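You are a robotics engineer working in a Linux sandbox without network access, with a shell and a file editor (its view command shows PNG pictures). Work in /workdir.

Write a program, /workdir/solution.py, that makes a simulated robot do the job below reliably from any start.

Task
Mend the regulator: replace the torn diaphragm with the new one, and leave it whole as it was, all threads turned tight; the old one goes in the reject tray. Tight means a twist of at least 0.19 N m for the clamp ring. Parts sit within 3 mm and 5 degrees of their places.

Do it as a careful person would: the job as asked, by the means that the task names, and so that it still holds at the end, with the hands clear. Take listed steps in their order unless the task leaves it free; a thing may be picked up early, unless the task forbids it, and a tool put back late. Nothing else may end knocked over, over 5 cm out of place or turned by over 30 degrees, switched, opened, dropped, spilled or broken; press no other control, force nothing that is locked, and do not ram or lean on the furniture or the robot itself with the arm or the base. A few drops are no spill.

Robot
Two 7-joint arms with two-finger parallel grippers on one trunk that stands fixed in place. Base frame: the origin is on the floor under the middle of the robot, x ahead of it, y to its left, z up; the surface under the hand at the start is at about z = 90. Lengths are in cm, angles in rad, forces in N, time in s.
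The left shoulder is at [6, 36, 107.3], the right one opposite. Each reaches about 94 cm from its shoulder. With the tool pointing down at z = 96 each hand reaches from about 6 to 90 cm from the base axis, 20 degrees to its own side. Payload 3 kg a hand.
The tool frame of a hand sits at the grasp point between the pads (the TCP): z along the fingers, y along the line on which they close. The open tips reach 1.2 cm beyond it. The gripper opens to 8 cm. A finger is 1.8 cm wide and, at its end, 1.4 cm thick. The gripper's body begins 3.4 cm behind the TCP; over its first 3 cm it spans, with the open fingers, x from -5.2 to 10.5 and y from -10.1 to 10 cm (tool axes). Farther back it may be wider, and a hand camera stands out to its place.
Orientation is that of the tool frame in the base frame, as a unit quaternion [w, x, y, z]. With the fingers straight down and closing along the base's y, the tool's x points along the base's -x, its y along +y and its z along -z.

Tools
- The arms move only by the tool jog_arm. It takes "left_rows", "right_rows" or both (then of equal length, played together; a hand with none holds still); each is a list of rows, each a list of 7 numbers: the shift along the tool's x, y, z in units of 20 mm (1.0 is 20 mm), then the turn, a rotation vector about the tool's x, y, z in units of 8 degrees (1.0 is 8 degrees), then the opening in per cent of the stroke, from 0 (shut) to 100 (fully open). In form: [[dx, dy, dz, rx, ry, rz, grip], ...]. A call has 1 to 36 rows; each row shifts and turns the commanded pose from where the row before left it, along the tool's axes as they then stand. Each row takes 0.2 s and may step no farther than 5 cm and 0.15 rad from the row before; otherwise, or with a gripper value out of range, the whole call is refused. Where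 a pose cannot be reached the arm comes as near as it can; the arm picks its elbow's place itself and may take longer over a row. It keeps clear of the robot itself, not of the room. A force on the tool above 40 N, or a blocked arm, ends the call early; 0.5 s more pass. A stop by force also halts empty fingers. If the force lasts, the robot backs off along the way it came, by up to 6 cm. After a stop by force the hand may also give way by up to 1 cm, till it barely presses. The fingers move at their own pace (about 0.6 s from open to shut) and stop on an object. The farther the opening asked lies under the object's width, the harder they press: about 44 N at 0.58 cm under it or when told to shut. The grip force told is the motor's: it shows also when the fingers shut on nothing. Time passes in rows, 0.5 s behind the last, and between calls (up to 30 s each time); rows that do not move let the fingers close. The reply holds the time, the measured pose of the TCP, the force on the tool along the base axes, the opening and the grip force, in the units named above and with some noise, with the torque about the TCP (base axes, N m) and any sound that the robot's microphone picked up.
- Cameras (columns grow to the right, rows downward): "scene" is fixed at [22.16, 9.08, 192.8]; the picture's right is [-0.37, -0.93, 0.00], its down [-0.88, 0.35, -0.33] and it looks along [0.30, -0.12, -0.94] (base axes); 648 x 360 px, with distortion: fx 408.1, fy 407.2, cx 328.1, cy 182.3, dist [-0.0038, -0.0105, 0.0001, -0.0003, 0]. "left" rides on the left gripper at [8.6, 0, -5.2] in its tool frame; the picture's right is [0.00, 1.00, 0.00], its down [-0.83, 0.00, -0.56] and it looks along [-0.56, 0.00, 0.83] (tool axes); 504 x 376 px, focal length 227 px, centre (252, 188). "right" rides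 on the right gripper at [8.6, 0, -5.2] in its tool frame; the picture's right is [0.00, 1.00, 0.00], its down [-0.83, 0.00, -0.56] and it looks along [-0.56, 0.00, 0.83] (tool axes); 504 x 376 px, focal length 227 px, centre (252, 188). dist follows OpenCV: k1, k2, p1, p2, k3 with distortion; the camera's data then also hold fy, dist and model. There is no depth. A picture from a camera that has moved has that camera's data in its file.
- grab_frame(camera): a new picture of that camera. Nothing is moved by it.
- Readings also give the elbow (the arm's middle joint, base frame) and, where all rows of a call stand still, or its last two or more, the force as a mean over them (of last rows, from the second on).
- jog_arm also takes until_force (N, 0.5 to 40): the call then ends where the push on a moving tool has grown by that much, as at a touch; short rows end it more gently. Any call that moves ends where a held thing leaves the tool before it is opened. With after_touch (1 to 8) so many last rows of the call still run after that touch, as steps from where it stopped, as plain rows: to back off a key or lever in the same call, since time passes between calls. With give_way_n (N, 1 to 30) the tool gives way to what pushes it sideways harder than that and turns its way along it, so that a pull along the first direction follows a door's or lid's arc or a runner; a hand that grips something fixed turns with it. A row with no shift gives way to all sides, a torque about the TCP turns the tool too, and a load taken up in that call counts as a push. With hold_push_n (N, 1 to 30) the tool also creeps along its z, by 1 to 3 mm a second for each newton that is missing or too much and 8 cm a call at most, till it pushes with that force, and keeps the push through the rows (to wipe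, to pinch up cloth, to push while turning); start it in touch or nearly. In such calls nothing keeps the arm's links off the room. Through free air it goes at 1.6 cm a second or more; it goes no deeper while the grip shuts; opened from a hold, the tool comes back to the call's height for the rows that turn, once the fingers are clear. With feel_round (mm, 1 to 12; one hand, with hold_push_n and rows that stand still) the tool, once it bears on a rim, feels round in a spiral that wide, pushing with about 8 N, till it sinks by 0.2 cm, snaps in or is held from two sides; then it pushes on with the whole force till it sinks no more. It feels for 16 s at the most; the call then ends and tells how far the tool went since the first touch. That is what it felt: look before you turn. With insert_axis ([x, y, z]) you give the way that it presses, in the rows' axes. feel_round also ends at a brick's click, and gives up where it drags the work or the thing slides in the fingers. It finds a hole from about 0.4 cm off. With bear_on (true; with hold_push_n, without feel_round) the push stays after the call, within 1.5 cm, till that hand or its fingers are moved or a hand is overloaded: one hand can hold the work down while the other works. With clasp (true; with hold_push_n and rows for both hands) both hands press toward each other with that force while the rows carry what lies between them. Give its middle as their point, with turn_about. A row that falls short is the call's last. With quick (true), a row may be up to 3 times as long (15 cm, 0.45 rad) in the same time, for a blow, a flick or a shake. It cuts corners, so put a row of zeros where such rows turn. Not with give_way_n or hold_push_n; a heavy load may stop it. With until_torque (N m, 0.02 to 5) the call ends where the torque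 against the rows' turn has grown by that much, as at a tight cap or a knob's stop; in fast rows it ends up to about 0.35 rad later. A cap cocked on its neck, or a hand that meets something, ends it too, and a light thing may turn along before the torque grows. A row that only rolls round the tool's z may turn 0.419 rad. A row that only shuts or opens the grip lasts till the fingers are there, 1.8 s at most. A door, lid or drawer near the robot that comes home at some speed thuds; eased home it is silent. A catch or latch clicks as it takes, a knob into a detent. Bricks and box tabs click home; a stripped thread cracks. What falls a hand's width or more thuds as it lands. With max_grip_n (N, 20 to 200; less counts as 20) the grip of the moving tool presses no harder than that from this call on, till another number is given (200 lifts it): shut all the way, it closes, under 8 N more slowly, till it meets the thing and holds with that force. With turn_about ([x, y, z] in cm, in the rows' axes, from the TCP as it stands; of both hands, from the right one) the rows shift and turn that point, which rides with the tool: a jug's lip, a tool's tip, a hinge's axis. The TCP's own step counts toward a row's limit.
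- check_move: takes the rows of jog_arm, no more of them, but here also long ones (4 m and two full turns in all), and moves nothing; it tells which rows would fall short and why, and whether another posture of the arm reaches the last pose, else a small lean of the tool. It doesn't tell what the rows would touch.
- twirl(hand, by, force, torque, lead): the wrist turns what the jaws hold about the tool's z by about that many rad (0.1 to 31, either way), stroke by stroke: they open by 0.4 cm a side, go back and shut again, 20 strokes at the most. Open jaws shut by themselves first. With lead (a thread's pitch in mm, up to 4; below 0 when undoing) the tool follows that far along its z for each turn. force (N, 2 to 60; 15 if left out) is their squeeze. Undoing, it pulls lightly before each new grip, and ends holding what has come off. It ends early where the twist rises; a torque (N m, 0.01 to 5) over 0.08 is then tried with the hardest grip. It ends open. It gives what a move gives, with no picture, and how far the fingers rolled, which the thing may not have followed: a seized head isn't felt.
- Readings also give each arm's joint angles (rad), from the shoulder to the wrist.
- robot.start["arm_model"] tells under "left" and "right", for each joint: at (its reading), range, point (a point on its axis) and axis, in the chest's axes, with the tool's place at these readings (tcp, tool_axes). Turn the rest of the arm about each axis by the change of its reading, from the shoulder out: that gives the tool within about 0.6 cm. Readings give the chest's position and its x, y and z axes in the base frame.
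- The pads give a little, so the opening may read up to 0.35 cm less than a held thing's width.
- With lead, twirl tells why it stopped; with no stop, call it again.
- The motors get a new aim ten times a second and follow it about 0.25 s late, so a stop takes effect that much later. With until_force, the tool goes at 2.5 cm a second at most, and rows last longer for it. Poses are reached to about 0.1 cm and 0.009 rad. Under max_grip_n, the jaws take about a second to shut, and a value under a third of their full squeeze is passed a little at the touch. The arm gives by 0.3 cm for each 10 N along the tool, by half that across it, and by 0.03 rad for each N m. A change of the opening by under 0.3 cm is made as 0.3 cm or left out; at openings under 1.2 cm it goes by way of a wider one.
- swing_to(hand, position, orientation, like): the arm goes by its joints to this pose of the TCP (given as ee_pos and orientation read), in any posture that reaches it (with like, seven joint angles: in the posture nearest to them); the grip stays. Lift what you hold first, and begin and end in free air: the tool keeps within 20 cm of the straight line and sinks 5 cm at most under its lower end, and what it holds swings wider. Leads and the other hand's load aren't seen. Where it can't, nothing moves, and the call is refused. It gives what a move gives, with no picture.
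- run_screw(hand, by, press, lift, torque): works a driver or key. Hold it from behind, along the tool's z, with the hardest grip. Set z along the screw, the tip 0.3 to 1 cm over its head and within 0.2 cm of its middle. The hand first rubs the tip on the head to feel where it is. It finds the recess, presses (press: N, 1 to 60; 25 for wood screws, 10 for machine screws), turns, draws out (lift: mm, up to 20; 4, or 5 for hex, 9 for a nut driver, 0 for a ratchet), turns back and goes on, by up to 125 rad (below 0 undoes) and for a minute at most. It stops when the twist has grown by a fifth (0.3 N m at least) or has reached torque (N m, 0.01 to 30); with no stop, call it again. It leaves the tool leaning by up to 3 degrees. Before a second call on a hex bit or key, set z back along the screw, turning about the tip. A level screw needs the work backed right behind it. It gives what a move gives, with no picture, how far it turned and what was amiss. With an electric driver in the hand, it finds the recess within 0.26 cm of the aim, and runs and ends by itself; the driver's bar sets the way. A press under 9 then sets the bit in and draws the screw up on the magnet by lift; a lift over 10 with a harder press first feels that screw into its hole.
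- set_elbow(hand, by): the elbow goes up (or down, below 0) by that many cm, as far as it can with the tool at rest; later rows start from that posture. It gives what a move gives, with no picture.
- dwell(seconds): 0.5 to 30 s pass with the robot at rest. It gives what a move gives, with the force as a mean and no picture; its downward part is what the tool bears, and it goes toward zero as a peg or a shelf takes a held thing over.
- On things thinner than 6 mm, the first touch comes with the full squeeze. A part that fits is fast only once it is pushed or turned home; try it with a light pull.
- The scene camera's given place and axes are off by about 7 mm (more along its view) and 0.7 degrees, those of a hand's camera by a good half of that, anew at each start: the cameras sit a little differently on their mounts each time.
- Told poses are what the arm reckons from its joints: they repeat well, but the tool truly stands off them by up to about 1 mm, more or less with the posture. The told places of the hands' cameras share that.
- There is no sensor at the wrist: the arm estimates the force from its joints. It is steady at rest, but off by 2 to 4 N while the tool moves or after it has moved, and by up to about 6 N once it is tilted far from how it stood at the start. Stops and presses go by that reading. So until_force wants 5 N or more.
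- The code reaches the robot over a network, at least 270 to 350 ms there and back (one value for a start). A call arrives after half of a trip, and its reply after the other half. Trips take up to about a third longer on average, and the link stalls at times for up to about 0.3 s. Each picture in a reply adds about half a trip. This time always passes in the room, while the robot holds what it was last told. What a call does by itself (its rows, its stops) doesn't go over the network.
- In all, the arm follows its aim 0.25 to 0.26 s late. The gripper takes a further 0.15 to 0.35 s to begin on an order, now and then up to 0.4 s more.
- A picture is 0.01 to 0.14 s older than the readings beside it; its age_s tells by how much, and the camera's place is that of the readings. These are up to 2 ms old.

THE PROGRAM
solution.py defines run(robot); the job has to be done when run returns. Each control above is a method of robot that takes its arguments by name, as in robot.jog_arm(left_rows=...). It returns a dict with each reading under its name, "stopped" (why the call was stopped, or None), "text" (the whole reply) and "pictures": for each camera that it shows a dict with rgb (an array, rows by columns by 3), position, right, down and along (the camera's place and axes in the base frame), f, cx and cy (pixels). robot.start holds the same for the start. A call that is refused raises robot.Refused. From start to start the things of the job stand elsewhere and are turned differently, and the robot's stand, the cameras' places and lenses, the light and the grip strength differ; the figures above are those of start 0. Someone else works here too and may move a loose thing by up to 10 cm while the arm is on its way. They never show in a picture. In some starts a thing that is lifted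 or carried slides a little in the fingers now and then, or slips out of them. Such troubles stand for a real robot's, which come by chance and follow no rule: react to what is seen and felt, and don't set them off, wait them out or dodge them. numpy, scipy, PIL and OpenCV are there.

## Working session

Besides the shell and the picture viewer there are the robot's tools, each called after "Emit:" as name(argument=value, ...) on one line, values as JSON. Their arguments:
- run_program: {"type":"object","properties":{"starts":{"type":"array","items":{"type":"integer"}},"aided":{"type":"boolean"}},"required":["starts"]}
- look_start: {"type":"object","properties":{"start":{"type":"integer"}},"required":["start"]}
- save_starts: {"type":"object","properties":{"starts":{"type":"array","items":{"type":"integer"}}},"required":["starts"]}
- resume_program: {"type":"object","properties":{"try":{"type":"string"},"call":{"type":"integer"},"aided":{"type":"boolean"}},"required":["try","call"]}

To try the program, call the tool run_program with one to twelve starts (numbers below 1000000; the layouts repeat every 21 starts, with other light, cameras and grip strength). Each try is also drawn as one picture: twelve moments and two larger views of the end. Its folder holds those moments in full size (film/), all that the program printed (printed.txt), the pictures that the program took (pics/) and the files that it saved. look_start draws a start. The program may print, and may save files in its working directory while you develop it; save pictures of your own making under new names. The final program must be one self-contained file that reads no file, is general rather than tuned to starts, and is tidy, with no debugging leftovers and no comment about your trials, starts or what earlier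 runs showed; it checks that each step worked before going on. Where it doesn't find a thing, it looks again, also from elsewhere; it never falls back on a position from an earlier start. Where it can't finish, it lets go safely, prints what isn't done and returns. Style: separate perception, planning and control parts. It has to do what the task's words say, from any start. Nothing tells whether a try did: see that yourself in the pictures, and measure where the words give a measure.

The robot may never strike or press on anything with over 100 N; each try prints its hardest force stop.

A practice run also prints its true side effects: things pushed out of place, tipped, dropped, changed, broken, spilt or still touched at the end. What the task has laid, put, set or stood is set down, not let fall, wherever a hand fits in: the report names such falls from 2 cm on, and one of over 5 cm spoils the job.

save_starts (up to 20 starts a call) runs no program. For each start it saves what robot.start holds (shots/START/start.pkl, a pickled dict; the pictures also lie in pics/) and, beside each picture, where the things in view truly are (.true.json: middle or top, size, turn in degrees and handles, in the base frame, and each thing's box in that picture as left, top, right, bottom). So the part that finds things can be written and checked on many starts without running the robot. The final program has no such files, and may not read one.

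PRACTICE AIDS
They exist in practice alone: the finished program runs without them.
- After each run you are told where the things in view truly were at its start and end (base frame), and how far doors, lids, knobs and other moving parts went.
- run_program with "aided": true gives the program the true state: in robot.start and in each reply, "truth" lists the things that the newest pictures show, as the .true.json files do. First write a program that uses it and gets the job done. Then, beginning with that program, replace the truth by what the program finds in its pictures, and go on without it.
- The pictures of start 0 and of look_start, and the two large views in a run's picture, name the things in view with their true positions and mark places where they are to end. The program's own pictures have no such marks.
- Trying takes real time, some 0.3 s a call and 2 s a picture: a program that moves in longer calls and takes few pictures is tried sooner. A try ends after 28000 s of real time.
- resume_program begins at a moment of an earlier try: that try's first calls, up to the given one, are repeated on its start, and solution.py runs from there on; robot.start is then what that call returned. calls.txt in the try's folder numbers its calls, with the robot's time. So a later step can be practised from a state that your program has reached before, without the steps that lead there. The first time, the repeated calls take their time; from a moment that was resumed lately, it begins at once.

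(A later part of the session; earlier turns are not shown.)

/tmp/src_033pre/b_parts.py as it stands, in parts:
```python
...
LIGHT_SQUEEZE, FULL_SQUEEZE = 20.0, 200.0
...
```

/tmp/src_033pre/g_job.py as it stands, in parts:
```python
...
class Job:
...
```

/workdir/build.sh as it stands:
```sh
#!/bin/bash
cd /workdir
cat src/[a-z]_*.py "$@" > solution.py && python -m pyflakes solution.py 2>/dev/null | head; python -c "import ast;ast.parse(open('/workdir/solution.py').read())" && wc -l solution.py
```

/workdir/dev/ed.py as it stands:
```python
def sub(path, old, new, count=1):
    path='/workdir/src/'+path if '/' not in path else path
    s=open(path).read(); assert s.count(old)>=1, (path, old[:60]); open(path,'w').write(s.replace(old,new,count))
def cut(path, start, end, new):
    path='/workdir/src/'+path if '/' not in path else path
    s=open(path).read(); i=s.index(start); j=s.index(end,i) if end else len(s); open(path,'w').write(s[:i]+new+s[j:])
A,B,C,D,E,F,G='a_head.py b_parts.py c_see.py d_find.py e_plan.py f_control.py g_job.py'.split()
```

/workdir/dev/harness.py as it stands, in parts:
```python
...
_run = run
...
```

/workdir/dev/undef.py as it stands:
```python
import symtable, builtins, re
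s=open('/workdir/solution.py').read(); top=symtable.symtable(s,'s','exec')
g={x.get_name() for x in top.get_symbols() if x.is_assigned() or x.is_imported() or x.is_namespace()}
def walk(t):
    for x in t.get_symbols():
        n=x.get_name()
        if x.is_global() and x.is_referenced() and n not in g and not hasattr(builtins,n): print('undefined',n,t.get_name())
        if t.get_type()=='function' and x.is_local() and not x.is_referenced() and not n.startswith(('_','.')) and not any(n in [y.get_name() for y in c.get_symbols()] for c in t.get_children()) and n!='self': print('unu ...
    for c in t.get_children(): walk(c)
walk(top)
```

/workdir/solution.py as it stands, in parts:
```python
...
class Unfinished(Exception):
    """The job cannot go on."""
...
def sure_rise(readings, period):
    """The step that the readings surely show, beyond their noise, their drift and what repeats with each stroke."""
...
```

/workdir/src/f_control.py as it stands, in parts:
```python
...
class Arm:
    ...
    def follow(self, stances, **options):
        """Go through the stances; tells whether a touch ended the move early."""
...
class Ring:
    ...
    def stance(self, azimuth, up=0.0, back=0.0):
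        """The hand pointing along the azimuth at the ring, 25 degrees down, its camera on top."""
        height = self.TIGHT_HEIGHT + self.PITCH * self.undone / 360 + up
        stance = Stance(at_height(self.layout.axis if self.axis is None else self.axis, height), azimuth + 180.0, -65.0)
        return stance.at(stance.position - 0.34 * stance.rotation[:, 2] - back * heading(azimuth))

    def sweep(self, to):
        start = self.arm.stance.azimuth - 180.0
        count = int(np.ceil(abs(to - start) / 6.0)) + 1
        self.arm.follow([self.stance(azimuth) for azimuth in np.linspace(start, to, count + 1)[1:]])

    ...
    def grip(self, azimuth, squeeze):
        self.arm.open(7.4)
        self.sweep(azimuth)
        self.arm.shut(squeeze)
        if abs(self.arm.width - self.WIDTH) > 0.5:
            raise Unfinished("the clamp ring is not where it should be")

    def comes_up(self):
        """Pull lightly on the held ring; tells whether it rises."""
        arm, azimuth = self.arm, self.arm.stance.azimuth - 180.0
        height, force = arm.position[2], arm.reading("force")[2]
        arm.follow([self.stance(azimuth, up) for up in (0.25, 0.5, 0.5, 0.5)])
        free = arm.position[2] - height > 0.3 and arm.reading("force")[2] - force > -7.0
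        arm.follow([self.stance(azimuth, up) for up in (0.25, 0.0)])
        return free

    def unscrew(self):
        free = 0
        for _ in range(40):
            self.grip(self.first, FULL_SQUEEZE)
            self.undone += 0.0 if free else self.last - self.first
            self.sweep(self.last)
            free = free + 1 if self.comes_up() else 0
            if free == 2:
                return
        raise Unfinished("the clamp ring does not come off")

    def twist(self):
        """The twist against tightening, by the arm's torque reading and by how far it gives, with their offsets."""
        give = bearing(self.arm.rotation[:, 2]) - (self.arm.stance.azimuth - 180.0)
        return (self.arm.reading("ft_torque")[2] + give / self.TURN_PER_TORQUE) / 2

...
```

```bash
cd /workdir; for s in 80 85 86 88 89; do echo "== $s"; awk '{printf "%s:%s ", $1, $5} END {print ""}' runs/033_start$s/twist.txt | fold -w 220; done; cat dev/t29.py | head -40
```

```text
== 80
1100:0.06 1100:0.08 1100:0.15 1100:0.16 1100:0.15 1100:0.16 1100:0.14 1100:0.11 1086:0.04 1072:0.06 1059:0.04 1045:0.04 1031:0.08 1018:0.26 1004:0.14 990:-0.02 976:0.07 962:-0.01 949:0.07 935:0.05 921:0.07 908:0.02 894:0
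.13 880:-0.02 866:-0.01 852:0.09 839:0.17 825:-0.03 811:0.03 798:-0.03 784:0.08 770:-0.07 756:0.12 742:-0.14 729:-0.07 715:0.02 701:0.01 688:-0.02 674:0.04 660:-0.06 646:0.05 632:-0.02 619:-0.11 605:0.08 591:-0.05 578:0.
05 564:0.00 550:-0.08 536:-0.19 522:-0.11 509:-0.14 495:-0.17 481:0.01 468:0.06 454:0.03 440:-0.07 426:-0.12 412:-0.21 399:-0.02 385:-0.27 371:0.00 358:-0.13 344:-0.02 330:-0.18 316:-0.19 302:-0.06 289:-0.21 275:-0.16 26
1:-0.21 248:-0.14 234:-0.23 220:-0.14 206:-0.21 192:-0.06 179:-0.21 165:-0.25 151:-0.27 138:-0.23 124:-0.07 110:-0.28 96:-0.12 82:-0.11 69:-0.25 55:-0.21 41:-0.13 28:0.10 14:0.08 0:0.02 -14:0.22 
== 85
1120:-0.09 1120:-0.03 1120:0.03 1120:0.04 1120:-0.04 1120:-0.22 1120:-0.08 1120:-0.17 1102:-0.13 1085:-0.12 1068:0.12 1050:-0.06 1032:-0.10 1015:-0.01 998:0.09 980:0.24 962:0.01 945:-0.02 928:0.06 910:0.10 892:-0.05 875:
-0.01 858:0.15 840:0.20 822:0.13 805:0.11 788:0.20 770:0.19 752:-0.03 735:0.10 718:0.07 700:0.17 682:0.17 665:0.14 648:0.18 630:0.18 612:0.18 595:0.23 578:0.21 560:0.24 542:0.25 525:0.26 508:0.33 490:0.30 472:0.18 455:0.
14 438:0.21 420:0.19 402:0.13 385:0.07 368:0.16 350:0.24 332:0.26 315:0.44 298:0.34 280:0.33 262:0.13 245:0.31 228:0.35 210:0.29 192:0.25 175:0.24 158:0.31 140:0.37 122:0.32 105:0.26 88:0.35 70:0.50 52:0.43 35:0.92 18:0.
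75 0:0.89 
== 86
1120:-0.11 1120:-0.16 1120:-0.16 1120:-0.15 1120:-0.08 1120:-0.08 1120:-0.11 1120:-0.16 1102:-0.08 1085:-0.12 1068:-0.07 1050:-0.01 1032:-0.04 1015:-0.06 998:-0.06 980:0.03 962:-0.06 945:0.02 928:0.06 910:-0.07 892:0.08 
875:0.04 858:0.01 840:0.04 822:-0.06 805:0.02 788:0.12 770:0.03 752:0.11 735:0.05 718:0.06 700:0.03 682:0.05 665:0.15 648:0.13 630:0.15 612:0.19 595:0.16 578:0.08 560:0.22 542:0.18 525:0.08 508:0.04 490:0.11 472:0.21 455
:0.06 438:0.12 420:0.23 402:0.12 385:0.18 368:0.27 350:0.17 332:0.12 315:0.24 298:0.13 280:0.22 262:0.32 245:0.17 228:0.16 210:0.26 192:0.16 175:0.15 158:0.19 140:0.21 122:0.26 105:0.28 88:0.38 70:0.40 52:0.51 35:1.00 18
:0.82 
== 88
1120:0.15 1120:0.06 1120:0.19 1120:0.16 1120:0.05 1120:0.20 1120:0.20 1120:0.22 1102:0.03 1085:0.12 1068:0.03 1050:0.17 1032:0.11 1015:0.16 998:0.20 980:0.46 962:0.12 945:0.13 928:0.18 910:0.28 892:0.11 875:0.38 858:0.22
 840:0.47 822:0.03 805:0.33 788:0.49 770:0.37 752:0.12 735:0.24 718:0.20 700:0.12 682:0.31 665:0.28 648:0.26 630:0.52 612:0.33 595:0.50 578:0.30 560:0.46 542:0.24 525:0.34 508:0.22 490:0.35 472:0.36 455:0.38 438:0.28 420
:0.38 402:0.26 385:0.41 368:0.47 350:0.51 332:0.29 315:0.43 298:0.41 280:0.55 262:0.37 245:0.28 228:0.42 210:0.60 192:0.37 175:0.45 158:0.39 140:0.60 122:0.51 105:0.48 88:0.62 70:0.65 52:0.48 35:1.18 18:0.97 0:0.92 
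== 89
1140:-0.11 1140:-0.05 1140:-0.10 1140:-0.00 1140:-0.20 1140:0.01 1140:0.03 1140:-0.01 1125:-0.10 1110:0.02 1095:-0.09 1080:-0.13 1065:-0.13 1050:0.14 1035:0.01 1020:0.01 1005:-0.33 990:-0.10 975:-0.05 960:-0.13 945:-0.23
 930:-0.12 915:-0.12 900:-0.05 885:-0.02 870:-0.20 855:-0.24 840:0.02 825:-0.41 810:-0.04 795:-0.24 780:-0.06 765:-0.23 750:-0.23 735:-0.15 720:-0.24 705:-0.30 690:-0.16 675:-0.13 660:-0.22 645:-0.23 630:-0.13 615:-0.28 
600:-0.14 585:-0.34 570:-0.27 555:-0.24 540:-0.25 525:-0.18 510:-0.17 495:-0.34 480:-0.20 465:-0.28 450:-0.31 435:-0.19 420:-0.15 405:-0.41 390:-0.37 375:-0.28 360:-0.32 345:-0.26 330:-0.21 315:-0.35 300:-0.33 285:-0.30 
270:-0.31 255:-0.34 240:-0.29 225:-0.45 210:-0.25 195:-0.31 180:-0.34 165:-0.39 150:-0.37 135:-0.36 120:-0.39 105:-0.57 90:-0.40 75:-0.30 60:-0.04 45:0.09 30:0.06 
import numpy as np, os
def sure_rise(readings, period):
    index, best = np.arange(len(readings)), 0.0
    for start in range(2 * period, len(readings) - period + 1):
        model = np.column_stack([np.eye(period)[index % period], index, index >= start])
        spread = np.linalg.inv(model.T @ model)
        fit = spread @ model.T @ readings
        noise = max(np.std(readings - model @ fit, ddof=len(fit)), 0.06)
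        best = max(best, fit[-1] - 2.0 * noise * np.sqrt(spread[-1, -1]))
    return best
fa=[];
for run in sorted(os.listdir('../runs')):
    p=f'../runs/{run}/twist.txt'
    if run[:3]<'025' or not os.path.exists(p) or not os.path.getsize(p): continue
    d=np.array([[float(l.split()[i]) for i in (0,2,4,6)] for l in open(p)])
    r=np.array([sure_rise(d[:n+1,2],4) for n in range(len(d))])
    free=d[:,0]>100; k=np.argmax(r>0.22) if (r>0.22).any() else None
    fa.append(r[free].max())
    print(run[1:3]+run[9:],'%.2f|%s|%.2f'%(r[free].max(), k and '%d/%d'%(d[k,0],d[-1,0]), r[-1]),end='  ')
print('\nmax while running',np.sort(fa)[-5:])
```

```bash
cd /workdir/dev; cat > e37.py <<'E'
from ed import *
sub(F, '''        arm.follow([self.stance(azimuth, up) for up in (0.25, 0.0)])
        return free
''', '''        arm.follow([self.stance(azimuth, up) for up in np.linspace(0.5, 0.0, 9 if free else 3)[1:]])
        return free
''')
sub(F, '''        for _ in range(40):
            self.grip(self.first, FULL_SQUEEZE)
            self.undone += 0.0 if free else self.last - self.first
            self.sweep(self.last)
            free = free + 1 if self.comes_up() else 0
            if free == 2:
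''', '''        for _ in range(40):
            with suppress(Setback):     # a stroke that is stopped is simply followed by the next
                self.grip(self.first, FULL_SQUEEZE)
                self.sweep(self.last)
                free = free + 1 if self.comes_up() else 0
            if free == 2:
''') if False else None
sub(F, '''        for _ in range(40):
            self.grip(self.first, FULL_SQUEEZE)
            self.undone += 0.0 if free else self.last - self.first
            self.sweep(self.last)
            free = free + 1 if self.comes_up() else 0
            if free == 2:
''', '''        for _ in range(40):
            try:
                self.grip(self.first, FULL_SQUEEZE)
                self.undone += 0.0 if free else self.last - self.first
                self.sweep(self.last)
                free = free + 1 if self.comes_up() else 0
            except Setback as setback:
                print(f"Gripping the ring anew: {setback}.")
                free = min(free, 1)
            if free == 2:
''')
E
sed -n '/def unscrew/,/def undo/p' ../src/f_control.py
```

```text
    def unscrew(self):
        free = 0
        for _ in range(40):
            self.grip(self.first, FULL_SQUEEZE)
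            self.undone += 0.0 if free else self.last - self.first
            self.sweep(self.last)
            free = free + 1 if self.comes_up() else 0
            if free == 2:
                return
        raise Unfinished("the clamp ring does not come off")

    def twist(self):
        """The twist against tightening, by the arm's torque reading and by how far it gives, with their offsets."""
        give = bearing(self.arm.rotation[:, 2]) - (self.arm.stance.azimuth - 180.0)
        return (self.arm.reading("ft_torque")[2] + give / self.TURN_PER_TORQUE) / 2

    def screw_down(self):
        """Turn the ring until its twist has surely risen enough over that of the empty hand and the running thread."""
        checks, twists = np.linspace(self.last, self.first, 5)[1:], []
        self.arm.open(7.4)
        for _ in range(2):
            self.sweep(self.last)
            for azimuth in checks:
                self.sweep(azimuth)
                twists.append(self.twist())
        while self.undone > -700:
            self.grip(self.last, self.SQUEEZE if self.undone > -200 else FULL_SQUEEZE)
            for azimuth in checks:
                self.sweep(azimuth)
                self.undone -= (self.last - self.first) / len(checks)
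                twists.append(self.twist())
                if sure_rise(np.array(twists), len(checks)) > self.TIGHT:
                    return
        raise Unfinished("the clamp ring does not get tight")

    def undo(self):
```

```bash
cd /workdir/dev; cat > e37.py <<'E'
from ed import *
sub(F, '''        arm.follow([self.stance(azimuth, up) for up in (0.25, 0.0)])
        return free
''', '''        arm.follow([self.stance(azimuth, up) for up in np.linspace(0.5, 0.0, 9 if free else 3)[1:]])
        return free

    @contextmanager
    def stroke(self):
        """Give up a stroke in which the arm is stopped; the next one grips the ring anew."""
        try:
            yield
        except Setback as setback:
            print(f"Gripping the ring anew: {setback}.")
''')
sub(F, '''        """Pull lightly on the held ring; tells whether it rises."""''', '''        """Pull lightly on the held ring and ease it back; tells whether it rises."""''')
sub(F, '''            self.grip(self.first, FULL_SQUEEZE)
            self.undone += 0.0 if free else self.last - self.first
            self.sweep(self.last)
            free = free + 1 if self.comes_up() else 0
''', '''            with self.stroke():
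                self.grip(self.first, FULL_SQUEEZE)
                self.undone += 0.0 if free else self.last - self.first
                self.sweep(self.last)
                free = free + 1 if self.comes_up() else 0
''')
cut(F, '''        while self.undone > -700:''', '''        raise Unfinished("the clamp ring does not get tight")''', '''        for _ in range(int((self.undone + 800) / (self.last - self.first))):
            del twists[len(twists) - len(twists) % len(checks):]
            with self.stroke():
                self.grip(self.last, self.SQUEEZE if self.undone > -200 else FULL_SQUEEZE)
                for azimuth in checks:
                    self.sweep(azimuth)
                    self.undone -= (self.last - self.first) / len(checks)
                    twists.append(self.twist())
                    if sure_rise(np.array(twists), len(checks)) > self.TIGHT:
                        return
''')
E
python e37.py; cd ..; sed -n '/def comes_up/,/def undo/p' src/f_control.py; ./build.sh; python dev/undef.py | grep -v unused; awk 'length>120' solution.py; grep -n "open(\|pickle\|truth" solution.py | grep -v "arm.open\|def open"
```

```text
    def comes_up(self):
        """Pull lightly on the held ring and ease it back; tells whether it rises."""
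        arm, azimuth = self.arm, self.arm.stance.azimuth - 180.0
        height, force = arm.position[2], arm.reading("force")[2]
        arm.follow([self.stance(azimuth, up) for up in (0.25, 0.5, 0.5, 0.5)])
        free = arm.position[2] - height > 0.3 and arm.reading("force")[2] - force > -7.0
        arm.follow([self.stance(azimuth, up) for up in np.linspace(0.5, 0.0, 9 if free else 3)[1:]])
        return free

    @contextmanager
    def stroke(self):
        """Give up a stroke in which the arm is stopped; the next one grips the ring anew."""
        try:
            yield
        except Setback as setback:
            print(f"Gripping the ring anew: {setback}.")

    def unscrew(self):
        free = 0
        for _ in range(40):
            with self.stroke():
                self.grip(self.first, FULL_SQUEEZE)
                self.undone += 0.0 if free else self.last - self.first
                self.sweep(self.last)
                free = free + 1 if self.comes_up() else 0
            if free == 2:
                return
        raise Unfinished("the clamp ring does not come off")

    def twist(self):
        """The twist against tightening, by the arm's torque reading and by how far it gives, with their offsets."""
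        give = bearing(self.arm.rotation[:, 2]) - (self.arm.stance.azimuth - 180.0)
        return (self.arm.reading("ft_torque")[2] + give / self.TURN_PER_TORQUE) / 2

    def screw_down(self):
        """Turn the ring until its twist has surely risen enough over that of the empty hand and the running thread."""
        checks, twists = np.linspace(self.last, self.first, 5)[1:], []
        self.arm.open(7.4)
        for _ in range(2):
            self.sweep(self.last)
            for azimuth in checks:
                self.sweep(azimuth)
                twists.append(self.twist())
        for _ in range(int((self.undone + 800) / (self.last - self.first))):
            del twists[len(twists) - len(twists) % len(checks):]
            with self.stroke():
                self.grip(self.last, self.SQUEEZE if self.undone > -200 else FULL_SQUEEZE)
                for azimuth in checks:
                    self.sweep(azimuth)
                    self.undone -= (self.last - self.first) / len(checks)
                    twists.append(self.twist())
                    if sure_rise(np.array(twists), len(checks)) > self.TIGHT:
                        return
        raise Unfinished("the clamp ring does not get tight")

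    def undo(self):
1738 solution.py
```

```bash
cd /workdir; cat > dev/x38.py <<'E'


def experiment(robot):
    jog, count = robot.jog_arm, [0]
    marks = {30, 113, 215, 222}
    class P:
        start, Refused = robot.start, robot.Refused
        def __getattr__(s, n): return getattr(robot, n)
        def jog_arm(s, **k):
            r = jog(**k)
            if 'left_rows' in k and job_ref and job_ref[0].ring and job_ref[0].ring.engaged:
                count[0] += 1
                if count[0] in (111, 172):
                    r = dict(r, stopped='fake stop')
            return r
    job_ref = []
    init = Job.__init__
    def i2(self, robot): init(self, robot); job_ref.append(self)
    Job.__init__ = i2
    _run(P())
E
./build.sh dev/harness.py dev/x38.py
```

```text
1827 solution.py
```

Emit:
run_program(starts=[87,66,45], aided=true)

```text
start 87: the program ran to its end; ended at 320 s after 146 calls; force stops 0; side effects: none; picture: runs/038_start87/film.png
truly, at the start (base frame, cm): new diaphragm middle [67.2, -16.5, 90.9], turned -177.0 degrees; regulator bonnet middle [70.0, -3.0, 102.0], turned -90.0 degrees; clamp ring middle [70.0, -3.0, 98.4], turned -90.0 degrees; reject tray top [63.0, 22.0, 90.4], turned -90.0 degrees; reject tray middle [63.0, 22.0, 91.5], turned -90.0 degrees
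truly, at the end (base frame, cm): new diaphragm middle [67.2, -16.5, 90.9], turned -177.0 degrees; regulator bonnet middle [70.0, -3.0, 102.0], turned -89.0 degrees; clamp ring middle [70.0, -3.0, 98.9], turned 22.0 degrees; reject tray top [63.0, 22.0, 90.4], turned -90.0 degrees; reject tray middle [63.0, 22.0, 91.5], turned -90.0 degrees
Stopped while undoing the clamp ring: the left arm met something.
Not done: undoing the clamp ring; taking the regulator apart; fitting the new diaphragm and the other parts; tightening the clamp ring; putting the torn diaphragm in the reject tray.

start 66: the program ran to its end; ended at 308 s after 146 calls; force stops 0; side effects: none; picture: runs/038_start66/film.png
truly, at the start (base frame, cm): new diaphragm middle [67.2, -16.5, 90.9], turned -177.0 degrees; regulator bonnet middle [70.0, -3.0, 102.0], turned -90.0 degrees; clamp ring middle [70.0, -3.0, 98.4], turned -90.0 degrees; reject tray top [63.0, 22.0, 90.4], turned -90.0 degrees; reject tray middle [63.0, 22.0, 91.5], turned -90.0 degrees; cylinder piston middle [81.0, 34.0, 91.5], turned -90.0 degrees; brass test block middle [80.0, 45.0, 91.8], turned -110.0 degrees; leaflet middle [87.5, -21.1, 103.3], turned -89.0 degrees
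truly, at the end (base frame, cm): new diaphragm middle [67.2, -16.5, 90.9], turned -177.0 degrees; regulator bonnet middle [70.0, -3.0, 102.0], turned -90.0 degrees; clamp ring middle [70.0, -3.0, 98.9], turned 20.0 degrees; reject tray top [63.0, 22.0, 90.4], turned -90.0 degrees; reject tray middle [63.0, 22.0, 91.5], turned -90.0 degrees
Stopped while undoing the clamp ring: the left arm met something.
Not done: undoing the clamp ring; taking the regulator apart; fitting the new diaphragm and the other parts; tightening the clamp ring; putting the torn diaphragm in the reject tray.

start 45: the program ran to its end; ended at 316 s after 146 calls; force stops 0; side effects: none; picture: runs/038_start45/film.png
truly, at the start (base frame, cm): new diaphragm middle [67.2, -16.5, 90.9], turned -177.0 degrees; regulator bonnet middle [70.0, -3.0, 102.0], turned -90.0 degrees; clamp ring middle [70.0, -3.0, 98.4], turned -90.0 degrees; reject tray top [63.0, 22.0, 90.4], turned -90.0 degrees; reject tray middle [63.0, 22.0, 91.5], turned -90.0 degrees
truly, at the end (base frame, cm): new diaphragm middle [67.2, -16.5, 90.9], turned -177.0 degrees; regulator bonnet middle [70.0, -3.0, 102.0], turned -89.0 degrees; clamp ring middle [70.0, -3.0, 98.9], turned -52.0 degrees; reject tray top [63.0, 22.0, 90.4], turned -90.0 degrees; reject tray middle [63.0, 22.0, 91.5], turned -90.0 degrees
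Stopped while undoing the clamp ring: the left arm met something.
Not done: undoing the clamp ring; taking the regulator apart; fitting the new diaphragm and the other parts; tightening the clamp ring; putting the torn diaphragm in the reject tray.
```

```bash
cd /workdir; grep -n -B3 -A4 "STOP" runs/038_start87/trace.txt | cut -c1-160; sed -i 's/in (111, 172)/in (103, 172)/' dev/x38.py; ./build.sh dev/harness.py dev/x38.py
```

```text
1827 solution.py
```

Emit:
run_program(starts=[87,67], aided=true)

```text
start 87: the program ran to its end; ended at 969 s after 467 calls; force stops 0; side effects: none; picture: runs/039_start87/film.png
truly, at the start (base frame, cm): new diaphragm middle [67.2, -16.5, 90.9], turned -177.0 degrees; regulator bonnet middle [70.0, -3.0, 102.0], turned -90.0 degrees; clamp ring middle [70.0, -3.0, 98.4], turned -90.0 degrees; reject tray top [63.0, 22.0, 90.4], turned -90.0 degrees; reject tray middle [63.0, 22.0, 91.5], turned -90.0 degrees
truly, at the end (base frame, cm): regulator bonnet middle [70.0, -3.0, 102.0], turned -89.0 degrees; clamp ring middle [70.0, -3.0, 98.4], turned 17.0 degrees; torn diaphragm middle [62.9, 21.9, 91.3], turned -150.0 degrees; reject tray top [63.0, 22.0, 90.4], turned -90.0 degrees; reject tray middle [63.0, 22.0, 91.5], turned -90.0 degrees
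truly, parts that move: first cupboard right door turns from 0 (shut) to 100 (open) degrees: 0 at the start, 0 to 0 on the way, 0 at the end; first cupboard left door turns from 0 (shut) to 100 (open) degrees: 0 at the start, 0 to 0 on the way, 0 at the end; height gauge slider slides from 0 (shut) to 129 (open) mm: 0 at the start, 0 to 0 on the way, 0 at the end
Gripping the ring anew: the left arm met something.
Gripping the ring anew: the left arm met something.
The regulator is mended.

start 67: the program ran to its end; ended at 945 s after 468 calls; force stops 0; side effects: none; picture: runs/039_start67/film.png
truly, at the start (base frame, cm): new diaphragm middle [55.7, -22.3, 90.9], turned -110.0 degrees; regulator bonnet middle [70.0, -3.0, 102.0], turned -90.0 degrees; clamp ring middle [70.0, -3.0, 98.4], turned -90.0 degrees; reject tray top [63.0, 22.0, 90.4], turned -90.0 degrees; leaflet middle [87.1, -27.9, 103.3], turned -92.0 degrees; reject tray middle [63.0, 22.0, 91.5], turned -90.0 degrees
truly, at the end (base frame, cm): regulator bonnet middle [70.0, -3.0, 102.0], turned -86.0 degrees; clamp ring middle [70.0, -3.0, 98.4], turned -69.0 degrees; torn diaphragm middle [62.9, 22.0, 91.3], turned -137.0 degrees; reject tray top [63.0, 22.0, 90.4], turned -90.0 degrees; reject tray middle [63.0, 22.0, 91.5], turned -90.0 degrees
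truly, parts that move: nitrogen bottle valve wheel turns from 0 (shut) to 180 (open) degrees: 0 at the start, 0 to 0 on the way, 0 at the end; first cupboard right door turns from 0 (shut) to 100 (open) degrees: 0 at the start, 0 to 0 on the way, 0 at the end; first cupboard left door turns from 0 (shut) to 100 (open) degrees: 0 at the start, 0 to 0 on the way, 0 at the end
Gripping the ring anew: the left arm met something.
Gripping the ring anew: the left arm met something.
The regulator is mended.
```

```bash
cd /workdir; ./build.sh; cp solution.py /tmp/solution_040.py; tail -5 solution.py
```

```text
1738 solution.py
            print(f"Stopped while {name}: {reason}.")
            job.stand_down()
            if needed:
                break
    print("Not done: " + "; ".join(left_to_do) + "." if left_to_do else "The regulator is mended.")
```

Emit:
run_program(starts=[90,91,92,93,94,95,96,97,98,99,100,102])

```text
start 90: the program ran to its end; ended at 946 s after 460 calls; force stops 0; side effects: none; picture: runs/040_start90/film.png
truly, at the start (base frame, cm): new diaphragm middle [52.5, -30.9, 90.9], turned 93.0 degrees; regulator bonnet middle [60.0, -3.0, 102.0], turned -90.0 degrees; clamp ring middle [60.0, -3.0, 98.4], turned -90.0 degrees; reject tray top [53.0, 22.0, 90.4], turned -90.0 degrees; reject tray middle [53.0, 22.0, 91.5], turned -90.0 degrees; leaflet middle [80.8, -20.6, 103.3], turned -94.0 degrees
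truly, at the end (base frame, cm): regulator bonnet middle [60.1, -3.0, 102.0], turned -91.0 degrees; clamp ring middle [60.0, -3.0, 98.4], turned -57.0 degrees; torn diaphragm middle [52.9, 22.0, 91.3], turned -158.0 degrees; reject tray top [53.0, 22.0, 90.4], turned -90.0 degrees; reject tray middle [53.0, 22.0, 91.5], turned -90.0 degrees; brass test block middle [70.0, 45.0, 91.8], turned -110.0 degrees; cylinder piston middle [71.0, 34.0, 91.5], turned -90.0 degrees
truly, parts that move: first cupboard right door turns from 0 (shut) to 100 (open) degrees: 0 at the start, 0 to 0 on the way, 0 at the end; first cupboard left door turns from 0 (shut) to 100 (open) degrees: 0 at the start, 0 to 0 on the way, 0 at the end; height gauge slider slides from 0 (shut) to 129 (open) mm: 0 at the start, 0 to 0 on the way, 0 at the end
The regulator is mended.

start 91: the program ran to its end; ended at 916 s after 460 calls; force stops 0; side effects: none; picture: runs/040_start91/film.png
truly, at the start (base frame, cm): new diaphragm middle [61.7, -10.0, 90.9], turned 24.0 degrees; regulator bonnet middle [65.0, 2.0, 102.0], turned -90.0 degrees; clamp ring middle [65.0, 2.0, 98.4], turned -90.0 degrees; reject tray top [58.0, 27.0, 90.4], turned -90.0 degrees; reject tray middle [58.0, 27.0, 91.5], turned -90.0 degrees; leaflet middle [84.7, -27.1, 103.3], turned -85.0 degrees; cylinder piston middle [76.0, 39.0, 91.5], turned -90.0 degrees
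truly, at the end (base frame, cm): regulator bonnet middle [65.0, 2.0, 102.0], turned -94.0 degrees; clamp ring middle [65.0, 2.0, 98.4], turned -17.0 degrees; torn diaphragm middle [57.9, 26.9, 91.3], turned -150.0 degrees; reject tray top [58.0, 27.0, 90.4], turned -90.0 degrees; reject tray middle [58.0, 27.0, 91.5], turned -90.0 degrees
truly, parts that move: nitrogen bottle valve wheel turns from 0 (shut) to 180 (open) degrees: 0 at the start, 0 to 0 on the way, 0 at the end; first cupboard right door turns from 0 (shut) to 100 (open) degrees: 0 at the start, 0 to 0 on the way, 0 at the end; first cupboard left door turns from 0 (shut) to 100 (open) degrees: 0 at the start, 0 to 0 on the way, 0 at the end; height gauge slider slides from 0 (shut) to 129 (open) mm: 0 at the start, 0 to 0 on the way, 0 at the end
The regulator is mended.

start 92: the program ran to its end; ended at 1360 s after 735 calls; force stops 0; side effects: none; picture: runs/040_start92/film.png
truly, at the start (base frame, cm): new diaphragm middle [64.7, -21.0, 90.9], turned 91.0 degrees; regulator bonnet middle [70.0, -3.0, 102.0], turned -90.0 degrees; clamp ring middle [70.0, -3.0, 98.4], turned -90.0 degrees; reject tray top [63.0, 22.0, 90.4], turned -90.0 degrees; reject tray middle [63.0, 22.0, 91.5], turned -90.0 degrees; leaflet middle [87.5, -31.3, 103.3], turned -103.0 degrees
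truly, at the end (base frame, cm): regulator bonnet middle [70.0, -3.0, 102.0], turned -91.0 degrees; clamp ring middle [70.0, -3.0, 98.4], turned -49.0 degrees; torn diaphragm middle [62.9, 22.0, 91.3], turned -157.0 degrees; reject tray top [63.0, 22.0, 90.4], turned -90.0 degrees; reject tray middle [63.0, 22.0, 91.5], turned -90.0 degrees
truly, parts that move: nitrogen bottle valve wheel turns from 0 (shut) to 180 (open) degrees: 0 at the start, 0 to 0 on the way, 0 at the end; first cupboard right door turns from 0 (shut) to 100 (open) degrees: 0 at the start, 0 to 0 on the way, 0 at the end; height gauge slider slides from 0 (shut) to 129 (open) mm: 0 at the start, 0 to 0 on the way, 0 at the end; coil tester armature slides from 0 (shut) to 10 (open) mm: -0 at the start, -0 to -0 on the way, -0 at the end; coil tester selector turns from 0 (shut) to 120 (open) degrees: -0 at the start, -0 to -0 on the way, -0 at the end
Trying again: the jaws missed the torn diaphragm.
Trying again: the jaws missed the torn diaphragm.
Trying again: the jaws missed the torn diaphragm.
The regulator is mended.

start 93: the program ran to its end; ended at 894 s after 459 calls; force stops 0; side effects: none; picture: runs/040_start93/film.png
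truly, at the start (base frame, cm): new diaphragm middle [74.9, -19.1, 90.9], turned 42.0 degrees; regulator bonnet middle [70.0, -3.0, 102.0], turned -90.0 degrees; clamp ring middle [70.0, -3.0, 98.4], turned -90.0 degrees; reject tray top [63.0, 22.0, 90.4], turned -90.0 degrees
truly, at the end (base frame, cm): regulator bonnet middle [70.0, -3.0, 102.0], turned -91.0 degrees; clamp ring middle [70.0, -3.0, 98.4], turned 17.0 degrees; torn diaphragm middle [62.9, 21.9, 91.3], turned -150.0 degrees; reject tray top [63.0, 22.0, 90.4], turned -90.0 degrees; reject tray middle [63.0, 22.0, 91.5], turned -90.0 degrees
truly, parts that move: first cupboard right door turns from 0 (shut) to 100 (open) degrees: 0 at the start, 0 to 0 on the way, 0 at the end; first cupboard left door turns from 0 (shut) to 100 (open) degrees: 0 at the start, 0 to 0 on the way, 0 at the end; height gauge slider slides from 0 (shut) to 129 (open) mm: 0 at the start, 0 to 0 on the way, 0 at the end
The regulator is mended.

start 94: the program ran to its end; ended at 926 s after 460 calls; force stops 0; side effects: none; picture: runs/040_start94/film.png
truly, at the start (base frame, cm): new diaphragm middle [56.9, -18.8, 90.9], turned -120.0 degrees; regulator bonnet middle [60.0, -3.0, 102.0], turned -90.0 degrees; clamp ring middle [60.0, -3.0, 98.4], turned -90.0 degrees; reject tray top [53.0, 22.0, 90.4], turned -90.0 degrees; cylinder piston middle [71.0, 34.0, 91.5], turned -90.0 degrees; reject tray middle [53.0, 22.0, 91.5], turned -90.0 degrees; height gauge slider middle [95.1, 30.0, 112.7], slid to 0.0 (shut 0.0, open 12.9); brass test block middle [70.0, 45.0, 91.8], turned -110.0 degrees; aluminium test block middle [71.0, 53.0, 92.0], turned -78.0 degrees; leaflet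 middle [82.2, -23.3, 103.3], turned -92.0 degrees
truly, at the end (base frame, cm): regulator bonnet middle [60.0, -3.0, 102.0], turned -91.0 degrees; clamp ring middle [60.0, -3.0, 98.4], turned -56.0 degrees; torn diaphragm middle [53.0, 21.9, 91.3], turned -109.0 degrees; reject tray top [53.0, 22.0, 90.4], turned -90.0 degrees; reject tray middle [53.0, 22.0, 91.5], turned -90.0 degrees; brass test block middle [70.0, 45.0, 91.8], turned -110.0 degrees; cylinder piston middle [71.0, 34.0, 91.5], turned -90.0 degrees
truly, parts that move: height gauge slider slides from 0 (shut) to 129 (open) mm: 0 at the start, 0 to 0 on the way, 0 at the end; nitrogen bottle valve wheel turns from 0 (shut) to 180 (open) degrees: 0 at the start, 0 to 0 on the way, 0 at the end; first cupboard right door turns from 0 (shut) to 100 (open) degrees: 0 at the start, 0 to 0 on the way, 0 at the end; first cupboard left door turns from 0 (shut) to 100 (open) degrees: 0 at the start, 0 to 0 on the way, 0 at the end
The regulator is mended.

start 95: the program ran to its end; ended at 931 s after 473 calls; force stops 0; side effects: none; picture: runs/040_start95/film.png
truly, at the start (base frame, cm): new diaphragm middle [49.4, -30.9, 90.9], turned -24.0 degrees; regulator bonnet middle [60.0, -13.0, 102.0], turned -90.0 degrees; clamp ring middle [60.0, -13.0, 98.4], turned -90.0 degrees; reject tray top [53.0, 12.0, 90.4], turned -90.0 degrees; reject tray middle [53.0, 12.0, 91.5], turned -90.0 degrees; leaflet middle [82.5, -24.1, 103.3], turned -106.0 degrees
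truly, at the end (base frame, cm): regulator bonnet middle [60.0, -12.9, 102.0], turned -92.0 degrees; clamp ring middle [60.0, -13.0, 98.4], turned -69.0 degrees; torn diaphragm middle [52.9, 11.9, 91.3], turned -131.0 degrees; reject tray top [53.0, 12.0, 90.4], turned -90.0 degrees; brass test block middle [70.0, 35.0, 91.8], turned -110.0 degrees; aluminium test block middle [71.0, 43.0, 92.0], turned -78.0 degrees
truly, parts that move: first cupboard right door turns from 0 (shut) to 100 (open) degrees: 0 at the start, 0 to 0 on the way, 0 at the end; first cupboard left door turns from 0 (shut) to 100 (open) degrees: 0 at the start, 0 to 0 on the way, 0 at the end; height gauge slider slides from 0 (shut) to 129 (open) mm: 0 at the start, 0 to 0 on the way, 0 at the end
The regulator is mended.

start 96: the program ran to its end; ended at 906 s after 460 calls; force stops 0; side effects: none; picture: runs/040_start96/film.png
truly, at the start (base frame, cm): new diaphragm middle [59.1, -20.0, 90.9], turned 86.0 degrees; regulator bonnet middle [60.0, -3.0, 102.0], turned -90.0 degrees; clamp ring middle [60.0, -3.0, 98.4], turned -90.0 degrees; reject tray top [53.0, 22.0, 90.4], turned -90.0 degrees; reject tray middle [53.0, 22.0, 91.5], turned -90.0 degrees
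truly, at the end (base frame, cm): regulator bonnet middle [60.0, -3.0, 102.0], turned -90.0 degrees; clamp ring middle [60.0, -3.0, 98.4], turned 19.0 degrees; torn diaphragm middle [53.0, 21.9, 91.3], turned -150.0 degrees; reject tray top [53.0, 22.0, 90.4], turned -90.0 degrees; reject tray middle [53.0, 22.0, 91.5], turned -90.0 degrees; brass test block middle [70.0, 45.0, 91.8], turned -110.0 degrees; cylinder piston middle [71.0, 34.0, 91.5], turned -90.0 degrees
truly, parts that move: first cupboard right door turns from 0 (shut) to 100 (open) degrees: 0 at the start, 0 to 0 on the way, 0 at the end; first cupboard left door turns from 0 (shut) to 100 (open) degrees: 0 at the start, 0 to 0 on the way, 0 at the end; height gauge slider slides from 0 (shut) to 129 (open) mm: 0 at the start, 0 to 0 on the way, 0 at the end
The regulator is mended.

start 97: the program ran to its end; ended at 913 s after 464 calls; force stops 0; side effects: none; picture: runs/040_start97/film.png
truly, at the start (base frame, cm): new diaphragm middle [59.0, -17.6, 90.9], turned -38.0 degrees; regulator bonnet middle [70.0, -3.0, 102.0], turned -90.0 degrees; clamp ring middle [70.0, -3.0, 98.4], turned -90.0 degrees; reject tray top [63.0, 22.0, 90.4], turned -90.0 degrees; reject tray middle [63.0, 22.0, 91.5], turned -90.0 degrees
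truly, at the end (base frame, cm): regulator bonnet middle [70.0, -3.0, 102.0], turned -91.0 degrees; clamp ring middle [70.0, -3.0, 98.4], turned -57.0 degrees; torn diaphragm middle [62.9, 21.9, 91.3], turned -150.0 degrees; reject tray top [63.0, 22.0, 90.4], turned -90.0 degrees; reject tray middle [63.0, 22.0, 91.5], turned -90.0 degrees
truly, parts that move: first cupboard right door turns from 0 (shut) to 100 (open) degrees: 0 at the start, 0 to 0 on the way, 0 at the end; first cupboard left door turns from 0 (shut) to 100 (open) degrees: 0 at the start, 0 to 0 on the way, 0 at the end; height gauge slider slides from 0 (shut) to 129 (open) mm: 0 at the start, 0 to 0 on the way, 0 at the end
The regulator is mended.

start 98: the program ran to its end; ended at 938 s after 460 calls; force stops 0; side effects: none; picture: runs/040_start98/film.png
truly, at the start (base frame, cm): new diaphragm middle [56.3, -23.3, 90.9], turned -58.0 degrees; regulator bonnet middle [60.0, -3.0, 102.0], turned -90.0 degrees; clamp ring middle [60.0, -3.0, 98.4], turned -90.0 degrees; reject tray top [53.0, 22.0, 90.4], turned -90.0 degrees; reject tray middle [53.0, 22.0, 91.5], turned -90.0 degrees; leaflet middle [78.5, -13.6, 103.3], turned -84.0 degrees; cylinder piston middle [71.0, 34.0, 91.5], turned -90.0 degrees
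truly, at the end (base frame, cm): regulator bonnet middle [60.0, -3.0, 102.0], turned -90.0 degrees; clamp ring middle [60.0, -3.0, 98.4], turned 20.0 degrees; torn diaphragm middle [52.9, 21.9, 91.3], turned -159.0 degrees; reject tray top [53.0, 22.0, 90.4], turned -90.0 degrees; reject tray middle [53.0, 22.0, 91.5], turned -90.0 degrees; brass test block middle [70.0, 45.0, 91.8], turned -110.0 degrees; cylinder piston middle [71.0, 34.0, 91.5], turned -90.0 degrees
truly, parts that move: first cupboard right door turns from 0 (shut) to 100 (open) degrees: 0 at the start, 0 to 0 on the way, 0 at the end; first cupboard left door turns from 0 (shut) to 100 (open) degrees: 0 at the start, 0 to 0 on the way, 0 at the end
The regulator is mended.

start 99: the program ran to its end; ended at 954 s after 459 calls; force stops 0; side effects: none; picture: runs/040_start99/film.png
truly, at the start (base frame, cm): new diaphragm middle [59.4, -17.5, 90.9], turned 19.0 degrees; regulator bonnet middle [65.0, -3.0, 102.0], turned -90.0 degrees; clamp ring middle [65.0, -3.0, 98.4], turned -90.0 degrees; reject tray top [58.0, 22.0, 90.4], turned -90.0 degrees; reject tray middle [58.0, 22.0, 91.5], turned -90.0 degrees; leaflet middle [84.8, -19.9, 103.3], turned -92.0 degrees; cylinder piston middle [76.0, 34.0, 91.5], turned -90.0 degrees
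truly, at the end (base frame, cm): regulator bonnet middle [65.1, -3.0, 102.0], turned -89.0 degrees; clamp ring middle [65.0, -3.0, 98.4], turned -43.0 degrees; torn diaphragm middle [57.9, 22.0, 91.3], turned -160.0 degrees; reject tray top [58.0, 22.0, 90.4], turned -90.0 degrees; reject tray middle [58.0, 22.0, 91.5], turned -90.0 degrees
truly, parts that move: first cupboard right door turns from 0 (shut) to 100 (open) degrees: 0 at the start, 0 to 0 on the way, 0 at the end; first cupboard left door turns from 0 (shut) to 100 (open) degrees: 0 at the start, 0 to 0 on the way, 0 at the end; height gauge slider slides from 0 (shut) to 129 (open) mm: 0 at the start, 0 to 0 on the way, 0 at the end
The regulator is mended.

start 100: the program ran to its end; ended at 1047 s after 525 calls; force stops 0; side effects: none; picture: runs/040_start100/film.png
truly, at the start (base frame, cm): new diaphragm middle [66.4, -20.7, 90.9], turned -110.0 degrees; regulator bonnet middle [70.0, 7.0, 102.0], turned -90.0 degrees; clamp ring middle [70.0, 7.0, 98.4], turned -90.0 degrees; reject tray top [63.0, 32.0, 90.4], turned -90.0 degrees; reject tray middle [63.0, 32.0, 91.5], turned -90.0 degrees; leaflet middle [88.8, -17.4, 103.3], turned -93.0 degrees
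truly, at the end (base frame, cm): regulator bonnet middle [70.0, 6.9, 102.0], turned -90.0 degrees; clamp ring middle [70.0, 7.0, 98.4], turned 24.0 degrees; torn diaphragm middle [62.9, 31.9, 91.3], turned -50.0 degrees; reject tray top [63.0, 32.0, 90.4], turned -90.0 degrees; reject tray middle [63.0, 32.0, 91.5], turned -90.0 degrees
truly, parts that move: nitrogen bottle valve wheel turns from 0 (shut) to 180 (open) degrees: 0 at the start, 0 to 0 on the way, 0 at the end; first cupboard right door turns from 0 (shut) to 100 (open) degrees: 0 at the start, 0 to 0 on the way, 0 at the end; height gauge slider slides from 0 (shut) to 129 (open) mm: 0 at the start, 0 to 0 on the way, 0 at the end; first cupboard left door turns from 0 (shut) to 100 (open) degrees: 0 at the start, 0 to 0 on the way, 0 at the end
Trying again: the part slipped out of the jaws.
The regulator is mended.

start 102: the program ran to its end; ended at 981 s after 477 calls; force stops 0; side effects: none; picture: runs/040_start102/film.png
truly, at the start (base frame, cm): new diaphragm middle [66.0, -18.2, 90.9], turned -108.0 degrees; regulator bonnet middle [70.0, -3.0, 102.0], turned -90.0 degrees; clamp ring middle [70.0, -3.0, 98.4], turned -90.0 degrees; reject tray top [63.0, 22.0, 90.4], turned -90.0 degrees; reject tray middle [63.0, 22.0, 91.5], turned -90.0 degrees
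truly, at the end (base frame, cm): regulator bonnet middle [70.0, -3.0, 102.0], turned -90.0 degrees; clamp ring middle [70.0, -3.0, 98.4], turned -42.0 degrees; torn diaphragm middle [63.0, 22.0, 91.3], turned -155.0 degrees; reject tray top [63.0, 22.0, 90.4], turned -90.0 degrees; reject tray middle [63.0, 22.0, 91.5], turned -90.0 degrees
truly, parts that move: first cupboard right door turns from 0 (shut) to 100 (open) degrees: 0 at the start, 0 to 0 on the way, 0 at the end; first cupboard left door turns from 0 (shut) to 100 (open) degrees: 0 at the start, 0 to 0 on the way, 0 at the end
Trying again: the part slipped out of the jaws.
The regulator is mended.
```

```bash
cd /workdir; cmp solution.py /tmp/solution_040.py && echo same; for s in 90 91 92 93 94 95 96 97 98 99 100 102; do echo -n "$s: "; ls runs/040_start$s/pics/*.png 2>/dev/null | wc -l; done; ls runs/040_start90/pics | head -120 | tr '\n' ' '; grep -c grab_frame runs/040_start90/calls.txt
```

```text
same
90: 58
91: 58
92: 117
93: 58
94: 58
95: 58
96: 58
97: 58
98: 58
99: 58
100: 73
102: 64
000_left.json 000_left.png 000_right.json 000_right.png 000_scene.json 000_scene.png 002_left.json 002_left.png 004_right.json 004_right.png 007_right.json 007_right.png 009_right.json 009_right.png 012_right.json 012_right.png 014_right.json 014_right.png 017_right.json 017_right.png 019_right.json 019_right.png 022_right.json 022_right.png 024_right.json 024_right.png 033_left.json 033_left.png 036_left.json 036_left.png 038_left.json 038_left.png 041_left.json 041_left.png 043_left.json 043_left.png 182_right.json 182_right.png 185_right.json 185_right.png 188_right.json 188_right.png 192_right.json 192_right.png 195_right.json 195_right.png 198_right.json 198_right.png 201_right.json 201_right.png 205_right.json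 205_right.png 208_right.json 208_right.png 211_right.json 211_right.png 214_right.json 214_right.png 218_right.json 218_right.png 224_right.json 224_right.png 232_right.json 232_right.png 235_right.json 235_right.png 242_right.json 242_right.png 249_right.json 249_right.png 253_right.json 253_right.png 259_right.json 259_right.png 267_right.json 267_right.png 270_right.json 270_right.png 277_right.json 277_right.png 284_right.json 284_right.png 287_right.json 287_right.png 294_right.json 294_right.png 301_right.json 301_right.png 305_right.json 305_right.png 311_right.json 311_right.png 318_right.json 318_right.png 322_right.json 322_right.png 328_right.json 328_right.png 335_right.json 335_right.png 339_right.json 339_right.png 345_right.json 345_right.png 353_right.json 353_right.png 494_left.json 494_left.png 498_left.json 498_left.png 504_left.json 504_left.png 511_left.json 511_left.png 513_left.json 513_left.png 55
```

View /workdir/runs/040_start92/film.png

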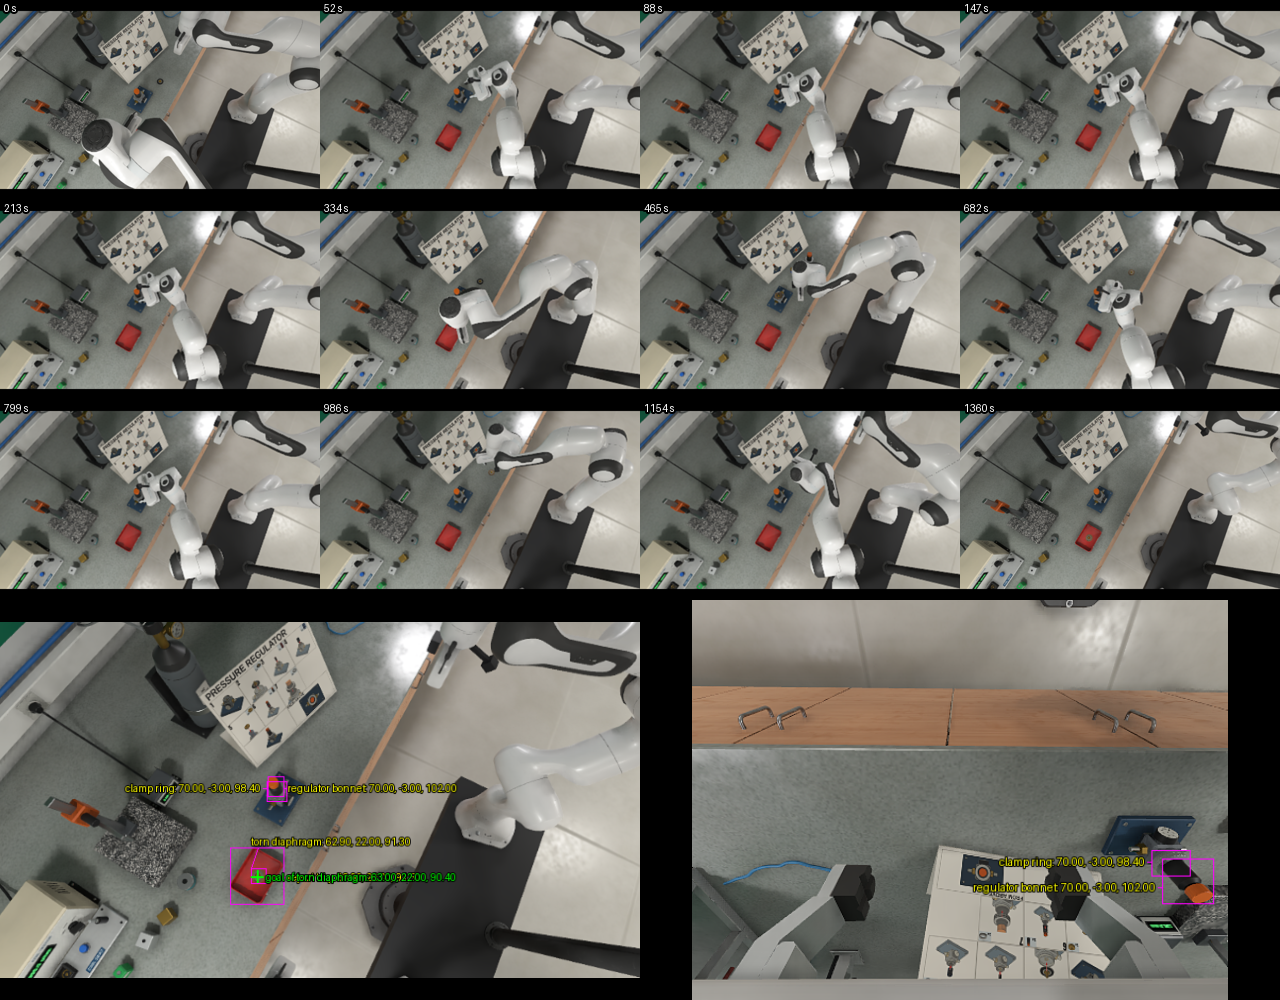

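```bash
cd /workdir; cat > dev/sheet.py <<'E'
import sys, glob, os, numpy as np, cv2
def sheet(files, out, cols=8, crop=(150,60,354,260), scale=0.78):
    tiles=[]
    for f,label in files:
        im=cv2.imread(f)
        if crop: im=im[crop[1]:crop[3],crop[0]:crop[2]]
        im=cv2.resize(im,None,fx=scale,fy=scale,interpolation=cv2.INTER_AREA)
        cv2.putText(im,label,(2,12),0,0.42,(0,0,0),3); cv2.putText(im,label,(2,12),0,0.42,(0,255,255),1)
        tiles.append(im)
    while len(tiles)%cols: tiles.append(np.zeros_like(tiles[0]))
    cv2.imwrite(out,np.vstack([np.hstack(tiles[i:i+cols]) for i in range(0,len(tiles),cols)]))
if __name__=='__main__':
    run,lo,hi=sys.argv[1],int(sys.argv[2]),int(sys.argv[3])
    fs=[f for f in sorted(glob.glob(f'/workdir/runs/{run}/pics/*.png')) if lo<=int(os.path.basename(f).split('_')[0])<=hi]
    sheet([(f,os.path.basename(f)[:-4]) for f in fs],'/tmp/sheet.png',cols=int(sys.argv[4]) if len(sys.argv)>4 else 9,crop=(130,70,374,300),scale=0.62)
E
ls runs/040_start92/pics/*.png | xargs -n1 basename | tr '\n' ' ' | sed 's/.png//g'; python dev/sheet.py 040_start92 480 2000 9
```

```text
000_left 000_right 000_scene 002_left 005_right 007_right 010_right 012_right 015_right 017_right 020_right 022_right 025_right 034_left 037_left 039_left 042_left 044_left 183_right 186_right 189_right 192_right 196_right 199_right 202_right 205_right 209_right 212_right 215_right 218_right 225_right 233_right 236_right 243_right 250_right 254_right 260_right 268_right 271_right 277_right 285_right 288_right 295_right 302_right 305_right 312_right 319_right 322_right 329_right 336_right 339_right 346_right 353_right 494_left 512_left 516_left 519_left 522_left 525_left 528_left 531_left 534_left 537_left 540_left 543_left 549_right 552_right 555_right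 558_right 561_right 564_right 594_left 597_left 600_left 603_left 606_left 609_left 612_left 615_left 618_left 621_left 624_left 629_right 632_right 635_right 638_right 641_right 644_right 674_left 677_left 680_left 683_left 686_left 689_left 692_left 695_left 698_left 701_left 704_left 708_right 712_right 715_right 718_right 721_right 724_right 755_left 758_left 761_left 764_left 767_left 770_left 773_left 776_left 779_left 786_left 794_left 796_left 
```

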